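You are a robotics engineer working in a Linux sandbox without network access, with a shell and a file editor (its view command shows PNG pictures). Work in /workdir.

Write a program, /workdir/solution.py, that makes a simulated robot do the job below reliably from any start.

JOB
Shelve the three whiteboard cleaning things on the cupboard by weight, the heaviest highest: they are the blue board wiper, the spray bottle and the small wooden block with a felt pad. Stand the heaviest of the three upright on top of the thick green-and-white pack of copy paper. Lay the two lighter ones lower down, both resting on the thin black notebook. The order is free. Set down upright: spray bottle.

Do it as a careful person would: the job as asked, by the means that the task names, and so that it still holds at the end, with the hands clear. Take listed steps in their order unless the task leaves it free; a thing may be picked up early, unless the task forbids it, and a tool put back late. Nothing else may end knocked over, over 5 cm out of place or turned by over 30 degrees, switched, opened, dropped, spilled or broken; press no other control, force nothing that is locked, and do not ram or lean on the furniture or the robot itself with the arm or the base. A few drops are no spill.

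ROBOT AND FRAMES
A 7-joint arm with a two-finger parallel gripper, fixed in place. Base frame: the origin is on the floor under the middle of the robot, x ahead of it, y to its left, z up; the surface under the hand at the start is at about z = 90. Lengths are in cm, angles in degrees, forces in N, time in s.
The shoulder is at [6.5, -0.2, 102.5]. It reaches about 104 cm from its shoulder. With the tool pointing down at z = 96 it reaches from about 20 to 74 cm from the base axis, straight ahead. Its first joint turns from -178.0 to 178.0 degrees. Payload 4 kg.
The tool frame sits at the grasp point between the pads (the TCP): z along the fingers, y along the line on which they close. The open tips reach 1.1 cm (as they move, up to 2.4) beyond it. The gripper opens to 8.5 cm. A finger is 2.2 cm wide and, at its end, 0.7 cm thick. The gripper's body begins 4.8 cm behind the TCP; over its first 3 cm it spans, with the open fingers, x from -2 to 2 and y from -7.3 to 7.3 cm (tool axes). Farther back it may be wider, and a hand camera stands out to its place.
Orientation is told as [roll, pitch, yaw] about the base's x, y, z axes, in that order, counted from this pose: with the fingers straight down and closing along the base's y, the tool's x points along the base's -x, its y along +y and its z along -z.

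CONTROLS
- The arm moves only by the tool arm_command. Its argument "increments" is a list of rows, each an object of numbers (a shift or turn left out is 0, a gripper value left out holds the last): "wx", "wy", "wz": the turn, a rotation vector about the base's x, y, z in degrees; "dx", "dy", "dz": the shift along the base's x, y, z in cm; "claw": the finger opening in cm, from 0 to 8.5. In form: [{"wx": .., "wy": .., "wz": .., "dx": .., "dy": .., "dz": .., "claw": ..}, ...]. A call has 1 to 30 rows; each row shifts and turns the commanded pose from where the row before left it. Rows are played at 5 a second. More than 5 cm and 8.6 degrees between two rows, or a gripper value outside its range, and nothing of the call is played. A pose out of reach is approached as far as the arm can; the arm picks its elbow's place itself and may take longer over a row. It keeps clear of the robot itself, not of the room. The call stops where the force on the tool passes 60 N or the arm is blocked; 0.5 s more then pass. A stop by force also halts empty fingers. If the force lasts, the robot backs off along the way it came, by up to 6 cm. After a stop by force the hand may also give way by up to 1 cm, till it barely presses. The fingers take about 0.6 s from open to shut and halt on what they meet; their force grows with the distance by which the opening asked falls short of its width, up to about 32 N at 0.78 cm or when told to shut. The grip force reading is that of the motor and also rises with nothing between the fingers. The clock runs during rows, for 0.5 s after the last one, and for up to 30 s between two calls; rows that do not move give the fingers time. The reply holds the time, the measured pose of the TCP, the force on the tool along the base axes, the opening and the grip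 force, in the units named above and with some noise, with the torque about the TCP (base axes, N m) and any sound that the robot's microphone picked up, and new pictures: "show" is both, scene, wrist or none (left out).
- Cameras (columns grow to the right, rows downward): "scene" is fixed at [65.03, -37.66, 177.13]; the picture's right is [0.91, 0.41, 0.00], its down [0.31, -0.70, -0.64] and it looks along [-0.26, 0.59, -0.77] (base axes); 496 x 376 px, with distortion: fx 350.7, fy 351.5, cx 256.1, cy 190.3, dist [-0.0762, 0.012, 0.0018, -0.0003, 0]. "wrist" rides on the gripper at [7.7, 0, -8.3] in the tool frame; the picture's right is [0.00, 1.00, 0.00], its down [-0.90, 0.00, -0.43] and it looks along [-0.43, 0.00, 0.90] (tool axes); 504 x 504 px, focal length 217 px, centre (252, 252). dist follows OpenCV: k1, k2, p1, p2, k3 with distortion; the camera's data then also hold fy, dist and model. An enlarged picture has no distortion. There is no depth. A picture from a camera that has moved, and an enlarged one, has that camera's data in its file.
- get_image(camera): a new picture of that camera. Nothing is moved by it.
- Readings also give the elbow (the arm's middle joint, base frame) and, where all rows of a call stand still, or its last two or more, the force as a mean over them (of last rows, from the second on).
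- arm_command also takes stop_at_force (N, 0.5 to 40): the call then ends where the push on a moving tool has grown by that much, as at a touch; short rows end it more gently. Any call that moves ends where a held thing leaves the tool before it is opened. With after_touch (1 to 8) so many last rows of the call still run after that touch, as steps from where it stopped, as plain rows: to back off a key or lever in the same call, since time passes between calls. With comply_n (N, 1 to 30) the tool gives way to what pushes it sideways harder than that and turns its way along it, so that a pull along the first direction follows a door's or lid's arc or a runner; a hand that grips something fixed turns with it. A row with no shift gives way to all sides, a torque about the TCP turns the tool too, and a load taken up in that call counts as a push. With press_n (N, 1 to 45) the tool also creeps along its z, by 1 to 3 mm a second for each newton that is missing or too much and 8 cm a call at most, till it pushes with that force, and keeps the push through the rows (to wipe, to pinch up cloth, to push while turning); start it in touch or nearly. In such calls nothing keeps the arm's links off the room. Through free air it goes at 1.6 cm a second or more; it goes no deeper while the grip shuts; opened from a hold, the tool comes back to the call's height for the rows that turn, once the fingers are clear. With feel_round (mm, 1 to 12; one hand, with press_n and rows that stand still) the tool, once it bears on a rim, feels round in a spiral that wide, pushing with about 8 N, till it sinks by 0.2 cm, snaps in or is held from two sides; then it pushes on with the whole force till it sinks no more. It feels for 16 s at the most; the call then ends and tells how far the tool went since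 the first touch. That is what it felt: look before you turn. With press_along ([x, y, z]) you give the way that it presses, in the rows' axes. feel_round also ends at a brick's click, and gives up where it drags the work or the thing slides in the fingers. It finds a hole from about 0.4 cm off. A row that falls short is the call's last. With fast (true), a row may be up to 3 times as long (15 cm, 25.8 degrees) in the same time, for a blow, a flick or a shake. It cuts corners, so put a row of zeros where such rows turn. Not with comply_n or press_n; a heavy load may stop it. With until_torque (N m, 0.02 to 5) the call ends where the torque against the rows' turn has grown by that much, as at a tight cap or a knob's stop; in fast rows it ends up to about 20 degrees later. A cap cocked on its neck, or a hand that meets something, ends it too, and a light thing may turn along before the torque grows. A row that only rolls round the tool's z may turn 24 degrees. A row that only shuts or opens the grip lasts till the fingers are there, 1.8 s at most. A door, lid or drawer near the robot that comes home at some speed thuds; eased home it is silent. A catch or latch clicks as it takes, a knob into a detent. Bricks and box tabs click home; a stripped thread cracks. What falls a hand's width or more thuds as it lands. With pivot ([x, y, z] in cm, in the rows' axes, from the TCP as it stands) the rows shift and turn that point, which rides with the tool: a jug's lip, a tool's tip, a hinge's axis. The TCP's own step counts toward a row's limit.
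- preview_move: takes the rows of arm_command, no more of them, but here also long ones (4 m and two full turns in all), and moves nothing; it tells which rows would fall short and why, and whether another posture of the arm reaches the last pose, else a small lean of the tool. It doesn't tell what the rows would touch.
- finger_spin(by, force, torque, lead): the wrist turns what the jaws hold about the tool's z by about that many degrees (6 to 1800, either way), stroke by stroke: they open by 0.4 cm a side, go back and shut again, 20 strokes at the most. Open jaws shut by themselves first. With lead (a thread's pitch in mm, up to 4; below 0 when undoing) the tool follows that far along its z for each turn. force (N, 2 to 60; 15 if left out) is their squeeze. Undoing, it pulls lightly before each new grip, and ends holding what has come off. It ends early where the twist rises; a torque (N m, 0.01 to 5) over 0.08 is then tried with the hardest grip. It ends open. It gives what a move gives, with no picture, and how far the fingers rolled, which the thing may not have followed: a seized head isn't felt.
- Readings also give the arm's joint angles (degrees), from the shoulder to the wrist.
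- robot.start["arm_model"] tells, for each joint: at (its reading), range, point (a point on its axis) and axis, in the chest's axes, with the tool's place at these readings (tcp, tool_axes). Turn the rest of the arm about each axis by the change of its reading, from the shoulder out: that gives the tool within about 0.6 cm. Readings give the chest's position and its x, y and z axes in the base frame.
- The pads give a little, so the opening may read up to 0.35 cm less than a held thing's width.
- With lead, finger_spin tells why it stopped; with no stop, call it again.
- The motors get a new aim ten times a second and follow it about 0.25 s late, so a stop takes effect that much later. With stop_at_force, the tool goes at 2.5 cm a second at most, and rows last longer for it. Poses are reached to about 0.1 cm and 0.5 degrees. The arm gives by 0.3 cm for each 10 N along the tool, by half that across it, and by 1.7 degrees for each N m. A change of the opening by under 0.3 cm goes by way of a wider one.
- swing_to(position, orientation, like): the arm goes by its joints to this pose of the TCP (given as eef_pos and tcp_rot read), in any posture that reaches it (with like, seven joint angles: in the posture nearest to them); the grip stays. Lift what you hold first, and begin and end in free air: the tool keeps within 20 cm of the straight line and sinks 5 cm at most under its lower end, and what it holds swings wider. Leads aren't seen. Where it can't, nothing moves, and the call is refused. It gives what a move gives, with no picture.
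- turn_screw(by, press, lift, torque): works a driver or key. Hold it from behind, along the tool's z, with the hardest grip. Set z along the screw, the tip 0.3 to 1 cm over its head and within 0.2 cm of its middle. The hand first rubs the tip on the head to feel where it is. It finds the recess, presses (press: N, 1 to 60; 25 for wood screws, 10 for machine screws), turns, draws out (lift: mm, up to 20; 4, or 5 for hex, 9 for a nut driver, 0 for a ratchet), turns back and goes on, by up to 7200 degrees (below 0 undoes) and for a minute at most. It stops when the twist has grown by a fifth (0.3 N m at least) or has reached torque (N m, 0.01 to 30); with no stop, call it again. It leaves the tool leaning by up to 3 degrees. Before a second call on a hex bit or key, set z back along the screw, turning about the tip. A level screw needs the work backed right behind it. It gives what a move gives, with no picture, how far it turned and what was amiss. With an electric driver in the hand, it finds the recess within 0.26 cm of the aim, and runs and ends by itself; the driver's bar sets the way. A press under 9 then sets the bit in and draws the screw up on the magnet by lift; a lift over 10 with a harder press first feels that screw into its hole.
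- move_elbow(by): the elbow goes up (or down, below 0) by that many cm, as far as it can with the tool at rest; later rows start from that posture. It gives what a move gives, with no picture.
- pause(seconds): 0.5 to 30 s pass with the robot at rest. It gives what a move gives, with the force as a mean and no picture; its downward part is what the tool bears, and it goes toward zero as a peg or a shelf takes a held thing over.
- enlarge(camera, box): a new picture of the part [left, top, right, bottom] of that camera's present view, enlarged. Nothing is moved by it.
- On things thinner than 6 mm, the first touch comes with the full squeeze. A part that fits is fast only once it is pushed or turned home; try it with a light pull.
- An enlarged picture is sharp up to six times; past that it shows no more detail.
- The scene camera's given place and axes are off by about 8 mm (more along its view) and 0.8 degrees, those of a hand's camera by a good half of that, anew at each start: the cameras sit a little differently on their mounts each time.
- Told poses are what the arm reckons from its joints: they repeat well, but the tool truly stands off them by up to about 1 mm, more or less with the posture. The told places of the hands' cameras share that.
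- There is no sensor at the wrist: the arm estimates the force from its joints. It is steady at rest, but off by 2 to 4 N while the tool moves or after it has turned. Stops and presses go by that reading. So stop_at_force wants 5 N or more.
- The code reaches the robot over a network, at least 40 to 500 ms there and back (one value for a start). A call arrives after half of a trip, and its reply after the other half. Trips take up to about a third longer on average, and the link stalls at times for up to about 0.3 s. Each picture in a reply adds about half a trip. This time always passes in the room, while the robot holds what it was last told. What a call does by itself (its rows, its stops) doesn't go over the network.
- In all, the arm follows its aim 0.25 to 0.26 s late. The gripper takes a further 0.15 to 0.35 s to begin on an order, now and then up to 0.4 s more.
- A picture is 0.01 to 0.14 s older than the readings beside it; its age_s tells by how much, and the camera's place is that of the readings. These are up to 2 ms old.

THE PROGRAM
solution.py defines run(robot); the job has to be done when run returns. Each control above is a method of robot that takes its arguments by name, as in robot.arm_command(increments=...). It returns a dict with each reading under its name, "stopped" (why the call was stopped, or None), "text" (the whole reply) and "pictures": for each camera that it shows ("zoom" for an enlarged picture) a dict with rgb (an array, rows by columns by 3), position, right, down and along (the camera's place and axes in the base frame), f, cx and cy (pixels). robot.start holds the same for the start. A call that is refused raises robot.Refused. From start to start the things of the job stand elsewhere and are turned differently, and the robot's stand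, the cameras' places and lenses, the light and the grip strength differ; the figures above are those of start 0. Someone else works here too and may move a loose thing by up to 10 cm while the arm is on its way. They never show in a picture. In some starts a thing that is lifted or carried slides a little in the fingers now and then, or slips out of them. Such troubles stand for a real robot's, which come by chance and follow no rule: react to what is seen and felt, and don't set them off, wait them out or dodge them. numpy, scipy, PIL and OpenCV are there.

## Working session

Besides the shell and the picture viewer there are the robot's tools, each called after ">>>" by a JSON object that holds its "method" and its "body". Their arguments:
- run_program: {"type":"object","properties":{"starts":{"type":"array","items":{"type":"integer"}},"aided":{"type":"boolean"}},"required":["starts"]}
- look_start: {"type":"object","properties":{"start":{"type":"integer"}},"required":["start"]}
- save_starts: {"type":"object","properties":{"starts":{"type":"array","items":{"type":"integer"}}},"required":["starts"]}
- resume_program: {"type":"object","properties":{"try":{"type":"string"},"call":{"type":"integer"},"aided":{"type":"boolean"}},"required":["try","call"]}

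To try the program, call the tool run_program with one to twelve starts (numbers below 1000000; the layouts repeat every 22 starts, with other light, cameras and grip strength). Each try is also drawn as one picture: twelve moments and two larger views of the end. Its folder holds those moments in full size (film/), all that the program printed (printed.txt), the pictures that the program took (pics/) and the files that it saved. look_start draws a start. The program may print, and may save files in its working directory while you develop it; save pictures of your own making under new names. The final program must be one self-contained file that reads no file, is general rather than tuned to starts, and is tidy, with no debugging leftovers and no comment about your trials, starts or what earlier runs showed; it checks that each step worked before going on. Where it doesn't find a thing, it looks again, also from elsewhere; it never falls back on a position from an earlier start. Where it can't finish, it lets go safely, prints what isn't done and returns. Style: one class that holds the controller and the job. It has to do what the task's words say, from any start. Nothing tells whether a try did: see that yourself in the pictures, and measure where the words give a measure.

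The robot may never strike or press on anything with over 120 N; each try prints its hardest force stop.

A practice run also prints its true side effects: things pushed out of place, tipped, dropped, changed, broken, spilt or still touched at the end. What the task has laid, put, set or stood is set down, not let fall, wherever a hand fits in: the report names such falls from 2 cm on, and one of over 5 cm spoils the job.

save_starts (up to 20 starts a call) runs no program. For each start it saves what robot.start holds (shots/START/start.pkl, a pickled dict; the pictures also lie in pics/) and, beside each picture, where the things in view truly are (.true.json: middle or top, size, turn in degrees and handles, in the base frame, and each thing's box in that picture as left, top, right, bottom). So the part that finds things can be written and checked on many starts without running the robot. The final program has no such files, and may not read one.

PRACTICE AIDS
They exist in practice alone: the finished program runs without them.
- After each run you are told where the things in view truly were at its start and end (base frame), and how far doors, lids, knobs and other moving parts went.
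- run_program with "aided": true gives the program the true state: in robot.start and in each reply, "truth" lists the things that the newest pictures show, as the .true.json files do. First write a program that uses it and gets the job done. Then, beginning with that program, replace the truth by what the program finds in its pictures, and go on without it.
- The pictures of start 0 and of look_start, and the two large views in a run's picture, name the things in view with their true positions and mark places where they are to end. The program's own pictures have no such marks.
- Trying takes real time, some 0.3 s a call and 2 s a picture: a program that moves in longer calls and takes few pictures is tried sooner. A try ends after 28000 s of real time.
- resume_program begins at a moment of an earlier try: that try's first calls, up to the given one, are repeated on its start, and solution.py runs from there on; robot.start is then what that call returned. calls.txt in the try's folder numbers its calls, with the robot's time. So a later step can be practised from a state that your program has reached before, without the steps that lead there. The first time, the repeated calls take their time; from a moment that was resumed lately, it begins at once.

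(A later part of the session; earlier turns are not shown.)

```bash
cd /workdir; cat src/p3_plan.py
```

```text
# ---------------------------------------------------------------------------------------- planning

STAND_OFF, LIFT, DUCK, ROOMY = 10.0, 3.5, 2.1, 3.0
HEAD, NECK = 2.4, 2.7
SLANT = 45
UP = np.array([0, 0, 1.0, 0, 0, 0])

Grip = namedtuple("Grip", "pose opening width score")
Load = namedtuple("Load", "name seat rest width opening")


def backed_off(poses, by):
    """The poses drawn back along their fingers."""
    poses = np.array(poses, float)
    poses[..., :3] -= by * tool_place(poses)[..., :3, 2]
    return poses


def way_in(poses):
    """Tool places on the straight way in to each pose, and on the lift above it."""
    steps = [backed_off(poses, by) for by in (0, 1.5, 3, 5, 7.5, STAND_OFF)]
    return tool_place(steps + [poses + LIFT / 2 * UP, poses + LIFT * UP])


def reach(places, obstacles):
    """Per column of places, the least room in the joints; negative where the forearm comes near something."""
    joints, elbows = posture(places)
    return np.minimum(joint_room(joints), 10 * (forearm_clearance(places, elbows, obstacles) - 1.5)).min(0)


def next_rest(name, place, poses):
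    """The number of the best rest that each grip can bring a slab to: reversing a slant turns it by a quarter."""
    before, after = (tool_place(poses * [1, 1, 1, 1, 0, way]) for way in (1, -1))
    now, turned = rest_number(name, place), rest_number(name, after @ np.linalg.inv(before) @ place)
    return np.where(np.abs(poses[..., 5]) > SLANT - 5, np.minimum(now, turned), now)


def hold(name, place, pose, width):
    """A thing as it sits in the shut fingers, which turn flat sides square to their pads."""
    if name != BOTTLE:
        seat = np.linalg.inv(tool_place(pose * [1, 1, 1, 1, 0, 1])) @ place
        return Load(name, seat, MODELS[name].rests[next_rest(name, place, pose)], width, min(width + 2, OPEN))
    if width == HEAD:
        place = place @ level_place((0, 0, 0), wrap(2 * (pose[3] - heading(place[:3, 0]))) / 2)
    return Load(name, np.linalg.inv(tool_place(pose)) @ place, np.eye(4), width, width + (4 if width == HEAD else 1.8))


def by_the_neck(load):
    return load.name == BOTTLE and load.width == NECK


def slab_grips(name, place):
    """Ways to take a box from above: poses, the width between the fingers, and how much each is liked."""
    hull = placed(place, [MODELS[name].hull])[0]
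    vertical = np.abs(hull.place[2, :3]).argmax()
    for across, along in permutations(set(range(3)) - {vertical}):
        width, spare = 2 * hull.half[across], max(hull.half[along] - 1.7, 0)
        if width > OPEN - 1:
            continue
        tilts = [0, -10, 10, -20, 20, -30, 30, SLANT] + [-SLANT] * (not upright(place))
        shift, raised, flip, roll, tilt = grid(np.linspace(-spare, spare, 7 if spare > 1 else 3), [0, 0.7, 1.3],
                                               [0, 180], range(-15, 16, 5), tilts).T
        poses = np.column_stack([hull.place[:3, 3] + np.outer(shift, hull.place[:3, along]),
                                 heading(hull.place[:3, along]) + flip, roll, tilt])
        poses = backed_off(poses, np.where(np.abs(tilt) == SLANT, tip_reach(width) - 0.1, 1.0)[:, None])
        balls = hand_balls(width)
        tips = (apply(tool_place(poses), balls[:, :3])[..., 2] - balls[:, 3]).min(1)
        poses[:, 2] += np.maximum(ground(name, place) - tips, -0.8) + 0.4 + raised
        liking = -0.09 * np.abs(roll) - 0.012 * np.abs(tilt - 5) - 0.1 * shift ** 2 - 2 * raised - (tilt == -SLANT)
        liking += 5 * (next_rest(name, place, poses) < rest_number(name, place))
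        yield tool_pose(tool_place(poses)), width, liking


def bottle_grips(place, obstacles):
    """Ways to take the bottle, by the flats of its head or by the neck under its collar, never by the trigger.

    Steep grips are liked best, since out of them a slipping bottle drops onto its foot. The fingers may meet
    the head askew if the bottle has room to turn. At the neck, the trigger should point away from the hand.
    """
    if upright(place):
        yaw, tilt = grid([0, 180], range(-25, 71, 5)).T
        height = np.maximum(18.8 + 2.35 * np.cos(np.radians(tilt)) + 1.1 * np.sin(np.radians(np.abs(tilt))), 20.9)
        for skew in range(-45, 46, 15):
            turning = place @ level_place((0, 0, 0), np.linspace(0, skew, 5))
            gaps = clearance(turning, fill_with_balls(MODELS[BOTTLE].parts), obstacles)
            if gaps.min() > min(gaps[0] - 0.1, 0.5):
                head = np.column_stack([0 * yaw, 0 * yaw, height, yaw + skew, 0 * yaw, tilt])
                yield tool_pose(place @ tool_place(head)), HEAD, -0.025 * np.abs(tilt) - 0.035 * abs(skew)
        yaw, tilt = grid(range(-90, 91, 10), [70, 80, 90]).T
    else:
        yaw, tilt = grid(range(-180, 180, 10), [60, 70, 80, 90, 100, 115, -60, -75, -90, -105]).T
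    neck = np.column_stack([0 * yaw, 0 * yaw, 16.1 - 1.1 / np.abs(np.sin(np.radians(tilt))), yaw, 0 * yaw, tilt])
    away = tool_place(neck)[:, 0, 2]
    neck, liking = neck[away > -0.4], np.minimum(away[away > -0.4], 0.7) - 3.8
    for shallower in (0.4, 1.0, 1.4, 1.7):
        yield tool_pose(place @ tool_place(backed_off(neck, shallower))), NECK, liking - shallower ** 3 / 3


def rank_grips(name, place, obstacles, floor):
    """The grips on a thing that the arm reaches with the hand clear of all else, best first."""
    parts, plays, grips = placed(place, MODELS[name].parts), np.array([0.55, 0.8, 1.1, 1.6, 2.4, 3]), []
    for poses, width, liking in bottle_grips(place, obstacles) if name == BOTTLE else slab_grips(name, place):
        room = reach(way_in(poses), obstacles)
        some = (room > 0) & (np.abs(poses[:, 4]) < 50)
        way, openings = way_in(poses)[:, some], np.minimum(width + 2 * plays, OPEN)
        around = np.array([clearance(way, hand_balls(opening), obstacles).min(0) for opening in openings])
        own = np.array([clearance(way[:6], hand_balls(opening), parts).min(0) for opening in openings])
        if name == BOTTLE and width == NECK:
            own = np.minimum(own, 2 * clearance(way[0], hand_balls(width), parts[2:4]))
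        scores = (2 * np.sqrt(np.clip(around, 0, ROOMY)) + 1.5 * np.sqrt(np.clip(own, 0, 1.6)) + 0.01 * plays[:, None]
                  + np.minimum(room[some], 15) / 15 + liking[some])
        scores[(around < 0.2) | (own < 0.35) | (clearance(way[0], hand_balls(width), floor) < 0.3)] = -np.inf
        grips += [Grip(pose, openings[best], width, score)
                  for pose, best, score in zip(poses[some], scores.argmax(0), scores.max(0)) if score > -np.inf]
    return sorted(grips, key=lambda grip: -grip.score)


def righting(load, pose, obstacles, floor):
    """Poses that raise a fallen bottle about the edge of its foot, as far as there is room, and their score."""
    place = tool_place(pose) @ load.seat
    lean, hinge = np.arccos(place[2, 2]), np.cross(place[:3, 2], [0, 0, 1])
    around = np.linspace(0, 2 * np.pi, 25)
    rim = np.column_stack([3.8 * np.cos(around), 2.3 * np.sin(around), 0 * around])
    edge = min(apply(place, rim), key=lambda point: point[2])
    shares, body, options = np.linspace(0, 1, 20), fill_with_balls(MODELS[BOTTLE].parts), []
    for twist in range(-90, 91, 30):
        turns = Rotation.from_rotvec(np.outer(shares * lean, hinge / length(hinge))).as_matrix()
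        places = level_place(edge, twist * shares ** 2) @ make_place(axes=turns) @ make_place(-edge) @ place
        places[:, 2, 3] += edge[2] + 0.7 * shares - apply(places, rim)[..., 2].min(1)
        tools = places @ np.linalg.inv(load.seat)
        poses, room = tool_pose(tools), reach(tools[None], obstacles + floor)
        hand, own = clearance(tools, hand_balls(load.width), obstacles + floor), clearance(places, body, obstacles)
        smooth = np.append(True, strides(poses) < 8)
        count = max(np.cumprod(smooth & (room > 0) & (hand > min(hand[0] - 0.1, 1))
                               & (own > min(own[0] - 0.3, 0.5))).sum(), 1)
        score = -3 * np.sin(min(lean * (1 - shares[count - 1]), np.pi / 2)) - 0.005 * abs(twist)
        options.append((poses[:count], score))
    return max(options, key=lambda option: option[1])


def varied(grips, count):
    """The first few grips that each differ clearly from those before."""
    chosen = []
    for grip in grips:
        if len(chosen) < count and all(strides([grip.pose, other.pose])[0] > 2 for other in chosen):
            chosen.append(grip)
    return chosen


def inset(places, name, shelf, shelf_place):
    """How far inside the shelf's edges a thing lies at each of the places."""
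    foot = corners(MODELS[name].parts[-1])
    local = apply(np.linalg.inv(shelf_place) @ places, foot)[..., :2]
    return (MODELS[shelf].hull.half[:2] - np.abs(local)).min((-1, -2))


def shelf_spots(name, rest, shelf_place, leave_room):
    """Places for a thing on its shelf, and how much each is liked."""
    shelf = SHELF[name]
    half = MODELS[shelf].hull.half
    if name == BOTTLE:
        spots = grid(np.arange(-10, 11, 2.5), np.arange(-6, 7, 2), [2 * half[2]], range(0, 360, 15))
    else:
        spots = grid(np.arange(-6, 6.5, 1), np.arange(-4, 4.5, 1), [2 * half[2]], range(0, 360, 15))
    places = shelf_place @ level_place(spots[:, :3], spots[:, 3]) @ rest
    inside = inset(places, name, shelf, shelf_place)
    if name == BOTTLE:
        liking = 0.4 * np.minimum(inside - 5, 0) - 0.05 * length(spots[:, :2])
    else:
        liking = 1.2 * np.minimum(inside - 2, 0) + 0.1 * np.minimum(inside - 4, 0)
    if leave_room:
        along = apply(np.linalg.inv(shelf_place) @ places, corners(MODELS[name].hull))[..., 0]
        liking += 0.6 * np.minimum(np.maximum(along.min(1), -along.max(1)) - 2.3, 0)
    usable = inside > (2 if name == BOTTLE else 0.5)
    return places[usable], liking[usable]


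def free_spots(near, rest, cupboard, obstacles):
    """Places for a thing on the cupboard top, and how much each is liked: near, and with room for the hand above."""
    spots = grid(*(np.arange(8 - half, half - 8, 3) for half in cupboard.half[:2]), [TOP / 2], range(0, 360, 30))
    places = cupboard.place @ level_place(spots[:, :3], spots[:, 3]) @ rest
    room = clearance(make_place(places[:, :3, 3]), np.array([[0, 0, 22, 10]]), obstacles)
    return places, 0.3 * np.minimum(room, 0) - 0.1 * length(places[:, :3, 3] - near[:3, 3])


def best_release(load, spots, liking, obstacles, floor, start):
    """The best pose and opening for setting the load down at one of the spots, or None; scores are at most 0."""
    poses = tool_pose(spots @ np.linalg.inv(load.seat))
    room = reach(way_in(poses)[[0, 5, 7]], obstacles)
    twist = poses[:, 3] - heading(poses[:, :3] - SHOULDER) - start[3] + heading(start[:3] - SHOULDER)
    scores = liking + np.minimum(room - 15, 0) / 12 - 0.003 * np.abs(twist)
    order = [index for index in np.argsort(-scores) if room[index] > 0]
    best = None
    for first in range(0, len(order), 80):
        some = order[first:first + 80]
        if best and best.score >= scores[some[0]]:
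            break
        own = clearance(spots[some], fill_with_balls(MODELS[load.name].parts), obstacles)
        around = clearance(way_in(poses[some]), hand_balls(load.opening), obstacles).min(0)
        gap = np.minimum(own, around)
        if by_the_neck(load):
            ducked = way_in(poses[some] - DUCK * UP)
            gap = np.minimum(gap, clearance(ducked, hand_balls(OPEN), obstacles + floor).min(0))
        total = np.where(gap > 0.5, scores[some] + 0.6 * np.minimum(gap - ROOMY, 0), -np.inf)
        if total.max() > (best.score if best else -np.inf):
            best = Grip(poses[some][total.argmax()], load.opening, load.width, total.max())
    return best


def lookout(azimuth, radius=44, height=36, tilt=15):
    """A pose high over the cupboard from which the hand camera looks down on it."""
    x, y, _ = SHOULDER + radius * level_place((0, 0, 0), azimuth)[:3, 0]
    return np.array([x, y, TOP + height, azimuth, 0, tilt])


def strides(poses):
    """The lengths of the steps between poses, with turning counted as travel of the hand."""
    steps = np.diff(poses, axis=-2)
    return np.hypot(length(steps[..., :3]), 0.15 * length(steps[..., 3:]))


def plan_route(start, goal, opening, load, obstacles, cupboard):
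    """Waypoints from start to goal that keep the hand and its load clear and in reach, or None.

    A load is kept low and over the cupboard, and is taken round tall things rather than over them.
    It is given more room than the bare hand, as it may slide down in the fingers.
    """
    balls = hand_balls(opening)
    if load:
        balls = np.vstack([balls, fill_with_balls(placed(load.seat, MODELS[load.name].parts))])
    tall = [part._replace(half=part.half + [0, 0, 99]) for part in obstacles if part.half[2] > 4]
    everything = obstacles + [cupboard]
    end_gaps = clearance(tool_place([start, goal]), balls, everything)
    least_room = min(reach(tool_place([[start], [goal]]), obstacles)[0] - 1, 0)

    def judge(routes, samples):
        """The cost of each route, and whether it may be driven."""
        legs = np.linspace(routes[:, :-1], routes[:, 1:], samples, endpoint=False, axis=2)
        poses = np.concatenate([legs.reshape(len(routes), -1, 6), routes[:, -1:]], axis=1)
        steps, places = strides(poses), tool_place(poses[:, 1:])
        gone = np.cumsum(steps, axis=1)
        gaps = clearance(places, balls, everything)
        wanted, needed = (np.minimum(np.minimum(end_gaps[0] + rate * gone, end_gaps[1] + rate * (gone[:, -1:] - gone)),
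                                     most) for rate, most in ((0.4, ROOMY), (0.05, 2.6 if load else 1.5)))
        room = reach(places[None], obstacles)
        wound = (np.abs(np.diff(posture(places)[0], axis=1)) > 120).any((1, 2))
        toll = 1 + 3 * np.maximum(wanted - gaps, 0) + 60 * np.maximum(needed - gaps, 0)
        toll += 0.1 * np.maximum(8 - room, 0) + 6 * np.maximum(least_room + 1 - room, 0)
        if load:
            points = apply(places, corners(placed(load.seat, [MODELS[load.name].hull])[0]))
            middle, fall = points.mean(-2), points[..., 2].min(-1) - TOP
            edge = distance(middle, cupboard._replace(half=cupboard.half + [0, 0, 99]))
            over = np.min([distance(middle, part) for part in tall], axis=0)
            toll += 0.08 * fall ** 2 + 1.5 * np.maximum(edge + 8, 0) + 2 * np.maximum(7 - over, 0)
        fit = (gaps > needed - 0.25).all(1) & (room > least_room).all(1) & ~wound
        return (toll * steps).sum(1) + 1e4 * wound, fit, (wanted - gaps).max(1)

    direct = np.array([start, goal])
    _, fit, squeeze = judge(direct[None], 80)
    if fit[0] and squeeze[0] < 0.5 and (not load or strides(direct)[0] < 15):
        return direct
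    rng = np.random.default_rng()
    spread = np.outer([0, 1, 1, 1, 0], [8, 8, 6, 25, 0, 0] if load else [8, 8, 8, 25, 3, 12])
    for _ in range(3):
        routes = np.linspace(start, goal, 5) + np.zeros((6, 1, 1))
        routes[2:, 1], routes[2:, 3] = start, goal
        for route, height in zip(routes[1:], (26, 0, 14, 20, 28)):
            route[1:4, 2] = np.maximum(route[1:4, 2], TOP + height)
        for size in (1.5, 1.2, 1, 0.8, 0.6, 0.5, 0.4, 0.3, 0.2, 0.15, 0.1):
            noise = size * spread * rng.normal(size=(42, 5, 6)) * (rng.random((42, 5, 1)) < 0.6)
            routes = np.vstack([routes, np.repeat(routes, 7, axis=0) + noise])
            routes = routes[np.unique(judge(routes, 8)[0], return_index=True)[1][:6]]
        choices = [routes[0][[0, *kept, 4]] for count in range(4) for kept in combinations((1, 2, 3), count)]
        verdicts = [judge(route[None], 120 // (len(route) - 1)) for route in choices]
        costs = [cost[0] * (1 + 0.03 * len(route)) if fit[0] else np.inf
                 for route, (cost, fit, _) in zip(choices, verdicts)]
        if min(costs) < np.inf:
            return choices[np.argmin(costs)]
    return None
```

```bash
cd /workdir; cat src/p2_vision.py
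```

```text
# ------------------------------------------------------------------------------------------ vision

PRESENT, DOUBT, ABSENT, IN_VIEW, SAME = 0.1, 0.05, -0.3, 0.35, 0.7
LEVELS = 8000  # Views keep their evidence as small integers, so many to the unit.

# Mean evidence (-1 to 1), the number of whole views it rests on, and evidence summed over solid angle.
Agreement = namedtuple("Agreement", "mean seen total")


def log_colours(rgb):
    """Per pixel: log(red / green), log(blue / green) and log(brightness)."""
    logs = np.log(cv2.GaussianBlur(rgb.astype(np.float32), (0, 0), 0.9) + 4)
    return np.dstack([logs[..., 0] - logs[..., 1], logs[..., 2] - logs[..., 1], logs.max(2)])


def wood_colour(pictures):
    """The log colour of the cupboard, the reddest large surface in view; other colours are told from it."""
    pixels = np.vstack([log_colours(picture["rgb"])[::3, ::3].reshape(-1, 3) for picture in pictures])
    pixels = pixels[(pixels[:, 2] > np.percentile(pixels[:, 2], 40)) & (np.abs(pixels[:, 0]) < 0.55)]
    wood = np.percentile(pixels, 93, axis=0)
    for _ in range(3):
        wood = np.median(pixels[np.abs(pixels[:, 0] - wood[0]) < 0.07], axis=0)
    return wood


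def colour_evidence(rgb, wood, scale):
    """For each colour a map: +1 where a pixel has it, -1 where not, DOUBT where shade or glare may hide it.

    The felt block differs little from the cupboard, so it is also compared with the wood right round it;
    scale is the number of pixels to a cm there. The last map holds the fine pattern of light and dark.
    """
    def above(value, softness):
        return np.clip(value / softness, -1, 1)

    def every(*tests):
        return np.min(tests, axis=0)

    red, blue, light = np.moveaxis(log_colours(rgb) - wood.astype(np.float32), 2, 0)
    bare = (np.abs(red) < 0.06) & (np.abs(blue) < 0.06) & (light > -0.7)
    if bare.mean() > 0.03:
        light = light - np.median(light[bare])
    cool, bluish = -0.2 - red, blue - 0.22
    strength, hue = np.hypot(cool, bluish), np.degrees(np.arctan2(bluish, cool))
    woody = every(above(red + 0.09, 0.04), above(0.3 - red, 0.1), above(light + 1.0, 0.2))
    yellow = np.clip(cv2.GaussianBlur(0.2 * light + 0.12 * red - blue, (0, 0), 1.0), -0.15, 0.25)
    around = cv2.GaussianBlur(np.where(woody > 0, yellow, -0.03), (0, 0), 1.5 * scale)
    pattern = cv2.GaussianBlur(light, (0, 0), 0.15 * scale) - cv2.GaussianBlur(light, (0, 0), 0.6 * scale)

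    def vivid(low, high):
        within = (high - low) / 2 - np.abs(wrap(hue - (low + high) / 2))
        return every(above(strength - 0.27, 0.12), np.maximum(above(within, 6), DOUBT), above(within + 20, 6), -woody)

    def grey(tint, shade):
        return every(above(tint - strength, 0.08), np.maximum(above(shade, 0.2), DOUBT), -woody)

    return [woody, every(woody, above(yellow - 0.5 * around - 0.052, 0.06)), vivid(-17, 35), vivid(35, 90),
            vivid(-75, -17), vivid(150, 215), grey(0.22, light + 0.65), grey(0.28, -0.5 - light), pattern]


def camera_place(picture):
    return make_place(picture["position"], np.column_stack([picture["right"], picture["down"], picture["along"]]))


def project(view, points):
    """Pixel coordinates of points; what is not ahead of the camera lands far outside the picture."""
    local = (points - view.place[:3, 3]) @ view.place[:3, :3]
    return view.centre + view.focal * local[..., :2] / np.maximum(local[..., 2:], 0.05)


def rays_through(view, pixels):
    return np.column_stack([(pixels - view.centre) / view.focal, np.ones(len(pixels))]) @ view.place[:3, :3].T


def on_top(view, pixels):
    """Where the rays through pixels meet the cupboard top."""
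    rays = rays_through(view, pixels)
    return view.place[:3, 3] + rays * (TOP - view.place[2, 3]) / rays[:, 2:]


def silhouette(view, point_sets, margin):
    """The pixels within a margin of the convex hull of any of the sets of points."""
    mask = np.zeros(view.evidence.shape[1:], np.uint8)
    for points in point_sets:
        outline = cv2.convexHull(np.clip(project(view, points), -9999, 9999).astype(np.int32))
        cv2.fillConvexPoly(mask, outline, 1)
        cv2.polylines(mask, [outline], True, 1, 2 * margin)
    return mask > 0


def make_view(picture, tool, opening, wood, mount=np.eye(4)):
    """A picture's camera and colour evidence, which is zero on the hand and on the picture's rim."""
    layers = colour_evidence(picture["rgb"], wood, picture["f"] / max(picture["position"][2] - TOP, 10))
    evidence = np.array([np.int16(LEVELS * cv2.GaussianBlur(layer, (0, 0), 1.2)) for layer in layers])
    view = View(camera_place(picture) @ mount, picture["f"], np.array([picture["cx"], picture["cy"]]) - 0.5, evidence)
    evidence[:, silhouette(view, [apply(tool, points) for points in hand_outlines(opening)], 6)] = 0
    evidence[:, [0, -1]] = evidence[:, :, [0, -1]] = 0
    return view


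def screened(view, boxes):
    """The view with the depths, at every third pixel, beyond which the boxes hide things from it."""
    _, height, width = view.evidence.shape
    rows, columns = range(1, height, 3), range(1, width, 3)
    depth = first_hit(view.place[:3, 3], rays_through(view, grid(rows, columns)[:, ::-1]), boxes, 0.4)
    return view._replace(depth=depth.reshape(len(rows), -1))


def look_up(view, points, colours):
    """The evidence for the colours at points (m, n, 3); zero where they are hidden."""
    _, height, width = view.evidence.shape
    pixels = np.clip(project(view, points), 0, [width - 1, height - 1]).astype(np.float32)
    rows = pixels[..., 1] + np.float32(height) * np.float32(colours)
    values = cv2.remap(view.evidence.reshape(-1, width), pixels[..., 0], rows, cv2.INTER_LINEAR)
    if view.depth is not None:
        ahead = (points - view.place[:3, 3]) @ view.place[:3, 2]
        values *= ahead < cv2.remap(view.depth, (pixels - 1) / 3, None, cv2.INTER_NEAREST)
    return values / np.float32(LEVELS)


def discount_room(view, cupboard):
    """Walls and the robot's stand are pale or black too, so these colours count only before the cupboard."""
    _, height, width = view.evidence.shape
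    spots = on_top(view, grid(range(height), range(width))[:, ::-1])
    beyond = (distance(spots, cupboard) > 0.5).reshape(height, width)
    for layer in (view.evidence[PALE], view.evidence[BLACK]):
        layer[beyond] = np.minimum(layer[beyond], DOUBT * LEVELS)


def unexplained(view, places):
    """The view without the evidence that the things at known places account for."""
    evidence = view.evidence.copy()
    for name, place in places.items():
        covered = silhouette(view, map(corners, placed(place, MODELS[name].parts)), 2)
        for colour in set(MODELS[name].skin.colours):
            evidence[colour][covered] = np.minimum(evidence[colour][covered], DOUBT * LEVELS)
    return view._replace(evidence=evidence)


def largest_patch(mask):
    """The largest part of a mask that hangs together across small gaps, without its thin streaks."""
    mask = cv2.morphologyEx(mask.astype(np.uint8), cv2.MORPH_OPEN, np.ones((7, 7), np.uint8))
    _, labels = cv2.connectedComponents(cv2.dilate(mask, np.ones((17, 17), np.uint8)))
    return (labels == np.bincount(labels.ravel(), mask.ravel()).argmax()) & (mask > 0)


def find_cupboard(views):
    """The cupboard as a box with y toward the wall behind it, or None.

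    Its depth is what the views agree on. For its length one view is enough, as things may hide its ends.
    """
    axis = np.arange(-110, 110, 0.5)
    plane = grid(axis, axis, [TOP]).reshape(len(axis), len(axis), 3)
    votes = np.sign([look_up(view, plane, WOOD) for view in views])
    spots = plane[largest_patch(votes.sum(0) >= (2 if len(views) > 3 else 1))]
    if len(spots) < 1000:
        return None
    centre, size, yaw = cv2.minAreaRect(spots[:, :2].astype(np.float32))
    place = level_place((*centre, TOP / 2), yaw + (90 if size[1] > size[0] else 0))
    if place[:2, 1] @ place[:2, 3] < 0:
        place = place @ level_place((0, 0, 0), 180)
    along, across, _ = np.moveaxis(apply(np.linalg.inv(place), plane), 2, 0)
    along = along[largest_patch((votes > 0).any(0) & (np.abs(across) < min(size) / 2))]
    place = place @ make_place(((along.min() + along.max()) / 2, 0, 0))
    return Box(place, np.array([np.ptp(along), min(size), TOP]) / 2, 0.0)


def grain_matches(pictures, views, cupboard):
    """Pixels that show the same spot of the wood's grain: (view, pixels, other view, its pixels)."""
    cell, patch, slack = 0.2, 15, 14
    xs, ys = (np.arange(-half - 2, half + 2, cell) for half in cupboard.half[:2])
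    plane = apply(cupboard.place, grid(xs, ys, cupboard.half[2:])).reshape(len(xs), len(ys), 3)
    grains, usable = [], []
    for picture, view in zip(pictures, views):
        light = np.log(picture["rgb"].mean(2, dtype=np.float32) + 4)
        flat = cv2.remap(light, project(view, plane).astype(np.float32), None, cv2.INTER_LINEAR)
        grains.append(cv2.GaussianBlur(flat, (0, 0), 1.2) - cv2.GaussianBlur(flat, (0, 0), 3))
        bare = (look_up(view, plane, WOOD) > 0.05).astype(np.uint8)
        usable.append(cv2.erode(bare, np.ones((2 * patch + 9, 2 * patch + 9), np.uint8)) > 0)
    wide, matches = patch + slack, []
    for i, j in combinations(range(len(views)), 2):
        spots = []
        for r, c in product(range(wide, len(xs) - wide, 12), range(wide, len(ys) - wide, 12)):
            if not (usable[i][r, c] and usable[j][r, c]):
                continue
            likeness = cv2.matchTemplate(grains[j][r - wide:r + wide + 1, c - wide:c + wide + 1],
                                         grains[i][r - patch:r + patch + 1, c - patch:c + patch + 1],
                                         cv2.TM_CCOEFF_NORMED)
            a, b = np.unravel_index(likeness.argmax(), likeness.shape)
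            if likeness[a, b] > 0.6 and min(a, b) > 0 and max(a, b) < 2 * slack:
                before, peak, after = np.array([likeness[a - 1:a + 2, b], likeness[a, b - 1:b + 2]]).T
                shift = np.array([a, b]) - slack + (after - before) / (4 * peak - 2 * before - 2 * after + 1e-9)
                spots.append((plane[r, c], plane[r, c] + cupboard.place[:3, :2] @ shift * cell))
        if spots:
            here, there = np.swapaxes(spots, 0, 1)
            matches.append((views[i], project(views[i], here), views[j], project(views[j], there)))
    return matches


def fit_mount(matches):
    """How the camera sits on its mount: the correction under which the matches agree best."""
    def mount(values):
        return make_place(values[:3], euler("xyz", values[3:]))

    def misfits(values):
        def spots(view, pixels):
            return on_top(view._replace(place=view.place @ mount(values)), pixels)[:, :2]

        return np.concatenate([(spots(a, p) - spots(b, q)).ravel() for a, p, b, q in matches] + [0.1 * values])

    rough = least_squares(misfits, np.zeros(6), loss="soft_l1", f_scale=0.1).x
    return mount(least_squares(misfits, rough, loss="cauchy", f_scale=0.1).x)


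def facing(view, places, skin):
    """A skin's points at each of the places, and the solid angle under which the camera sees each."""
    eyes = np.einsum("mi,mij->mj", view.place[:3, 3] - places[:, :3, 3], places[:, :3, :3])
    square = (eyes ** 2).sum(1)[:, None] - 2 * eyes @ skin.points.T + (skin.points ** 2).sum(1)
    toward = eyes @ skin.areas.T - (skin.points * skin.areas).sum(1)
    return apply(places, skin.points), np.maximum(toward, 0) / (square * np.sqrt(square))


def likeliest(model, places, views, count):
    """The few distinct places, out of many, at which the model's sketch suits the views best."""
    scores = np.zeros(len(places))
    for view, some in product(views, np.array_split(np.arange(len(places)), len(places) // 1000 + 1)):
        points, weights = facing(view, places[some], model.sketch)
        score = (look_up(view, points, model.sketch.colours) * weights).sum(1) / (weights.sum(1) + 1e-12)
        scores[some] += np.maximum(score, -0.3)
    best = []
    for _ in range(count):
        best.append(places[scores.argmax()])
        near = length(places[:, :3, 3] - best[-1][:3, 3]) < 3.5
        scores[near & (np.abs(places[:, :3, :3] - best[-1][:3, :3]).max((1, 2)) < 0.6)] = -np.inf
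    return best


def exposed(model, place, view):
    """The model's skin without the points that its own overhangs hide from the view."""
    eye = view.place[:3, 3]
    seen = first_hit(eye, apply(place, model.skin.points) - eye, placed(place, model.overhangs), -0.05) > 1
    return Skin(*(values[seen] for values in model.skin))


def agreement(model, place, views):
    """How well the views bear out that a thing is at a place."""
    evidence = seen = total = 0.0
    for view in views:
        skin = exposed(model, place, view)
        points, weights = facing(view, place[None], skin)
        shares = weights / (facing(view, place[None], model.skin)[1].sum() + 1e-12)
        values = look_up(view, points, skin.colours)
        evidence += (values * shares).sum()
        seen += shares[values != 0].sum()
        total += (values * weights).sum()
    return Agreement(evidence / max(seen, 1e-6), seen, total)


def sameness(model, place, views):
    """How alike (-1 to 1) two views show the pattern of light and dark on a thing at a place."""
    patterns = []
    for view in views:
        points, weights = facing(view, place[None], model.skin)
        patterns.append(look_up(view, points, PATTERN)[0] * (weights[0] > 0))
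    a, b = np.array(patterns)[:, np.all(patterns, axis=0)]
    return a @ b / (length(a) * length(b) + 1e-9) if len(a) > 100 else 0.0


def refine(model, place, views, tumbled=False):
    """The best place near the given one. Only a tumbled thing may change its height and its lean."""
    rng = np.random.default_rng(0)
    radius = length(model.hull.half[:2] if upright(place) else model.hull.half)
    scale, tries = ([1, 1, 1, 5, 5, 12], 120) if tumbled else ([1, 1, 0, 0, 0, 70 / radius], 30)
    for steps in ((1.2, 1.0, 0.7, 0.5, 0.4), (0.4, 0.3, 0.2, 0.12, 0.07, 0.04)):
        skins = [(view, exposed(model, place, view)) for view in views]
        for step in np.repeat(steps, 1 + tumbled):
            moves = np.vstack([np.zeros(6), rng.uniform(-step, step, (tries, 6))]) * scale
            pivot = place @ model.hull.place if tumbled else make_place((place @ model.hull.place)[:3, 3])
            places = pivot @ make_place(moves[:, :3], euler("xyz", moves[:, 3:])) @ np.linalg.inv(pivot) @ place
            scores = np.zeros(len(places))
            for view, skin in skins:
                points, weights = facing(view, places, skin)
                scores += (look_up(view, points, skin.colours) * weights).sum(1)
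            place = places[scores.argmax()]
    return place


def swung_seat(tool, seat, view):
    """The bottle's place in the hand, as it may have swung about the pads; only a view of its body tells that."""
    swing, slide = grid(range(-30, 31, 2), [-0.5, 0, 0.5]).T
    turns = make_place((0, 0, 1), euler("xyz", np.outer(swing, [0, 1, 0]))) @ make_place((0, 0, -1))
    skin = exposed(MODELS[BOTTLE], tool @ seat, view)
    points, weights = facing(view, tool @ turns @ seat @ make_place(np.outer(slide, [0, 0, 1])), skin)
    scores = (look_up(view, points, skin.colours) * weights).sum(1)
    return turns[scores.argmax()] @ seat if scores.max() > 0.22 else seat


def moved_by(name, place, other):
    """The farthest that any corner of a thing has moved between two places."""
    points = corners(MODELS[name].hull) * (MODELS[name].period > 1)
    return length(apply(place, points) - apply(other, points)).max()


def support(points, known):
    """The height of the surface below each of the points."""
    heights = np.full(len(points), TOP)
    for name in filter(known.__contains__, (NOTEBOOK, PACK, WIPER)):
        half = MODELS[name].hull.half
        above = (np.abs(apply(np.linalg.inv(known[name]), points)[:, :2]) < half[:2]).all(1)
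        heights[above & upright(known[name])] = known[name][2, 3] + 2 * half[2]
    return heights


def locate(name, rests, region, views, known):
    """Where in a region the views show a thing, lying in one of the given ways; None if nowhere."""
    model, others = MODELS[name], solids(known)
    views = [unexplained(view, known) for view in views]

    def merit(place):
        fit = agreement(model, place, views)
        return fit.total * (1.15 if upright(place) else 1) if fit.mean > PRESENT and fit.seen > IN_VIEW else -1

    # The narrow stripes of the books call for finer steps than their size does.
    step, turn = (1.5, 10) if name == BOOKS else (np.clip(0.7 * model.hull.half[:2].min(), 1, 3), 20)
    spots = grid(*(np.arange(-half, half, step) for half in region.half[:2]), [0], range(0, model.period, turn))
    level = level_place(apply(region.place, spots[:, :3]) * [1, 1, 0], spots[:, 3])
    fits = []
    for rest in rests:
        places = level @ rest
        middles = apply(places, model.parts[-1].place[None, :3, 3])[:, 0]
        heights = support(middles, known if name in SHELF else {})
        places[:, 2, 3] += heights
        middles[:, 2] += heights
        free = np.all([distance(middles, part) > model.hull.half.min() - 1 for part in others + ROBOT_BODY], axis=0)
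        place = max((refine(model, place, views) for place in likeliest(model, places[free], views, 4)), key=merit)
        place = max(place, refine(model, place @ level_place((0, 0, 0), 180), views), key=merit)
        if name == BOTTLE and not upright(place) and len(views) > 2 and merit(place) > 0:
            # A fallen bottle may lean on anything, which takes several views to tell.
            place = refine(model, place, views, tumbled=True)
        fits.append(place)
    best = max(fits, key=merit)
    return best if merit(best) > 0 else None
```

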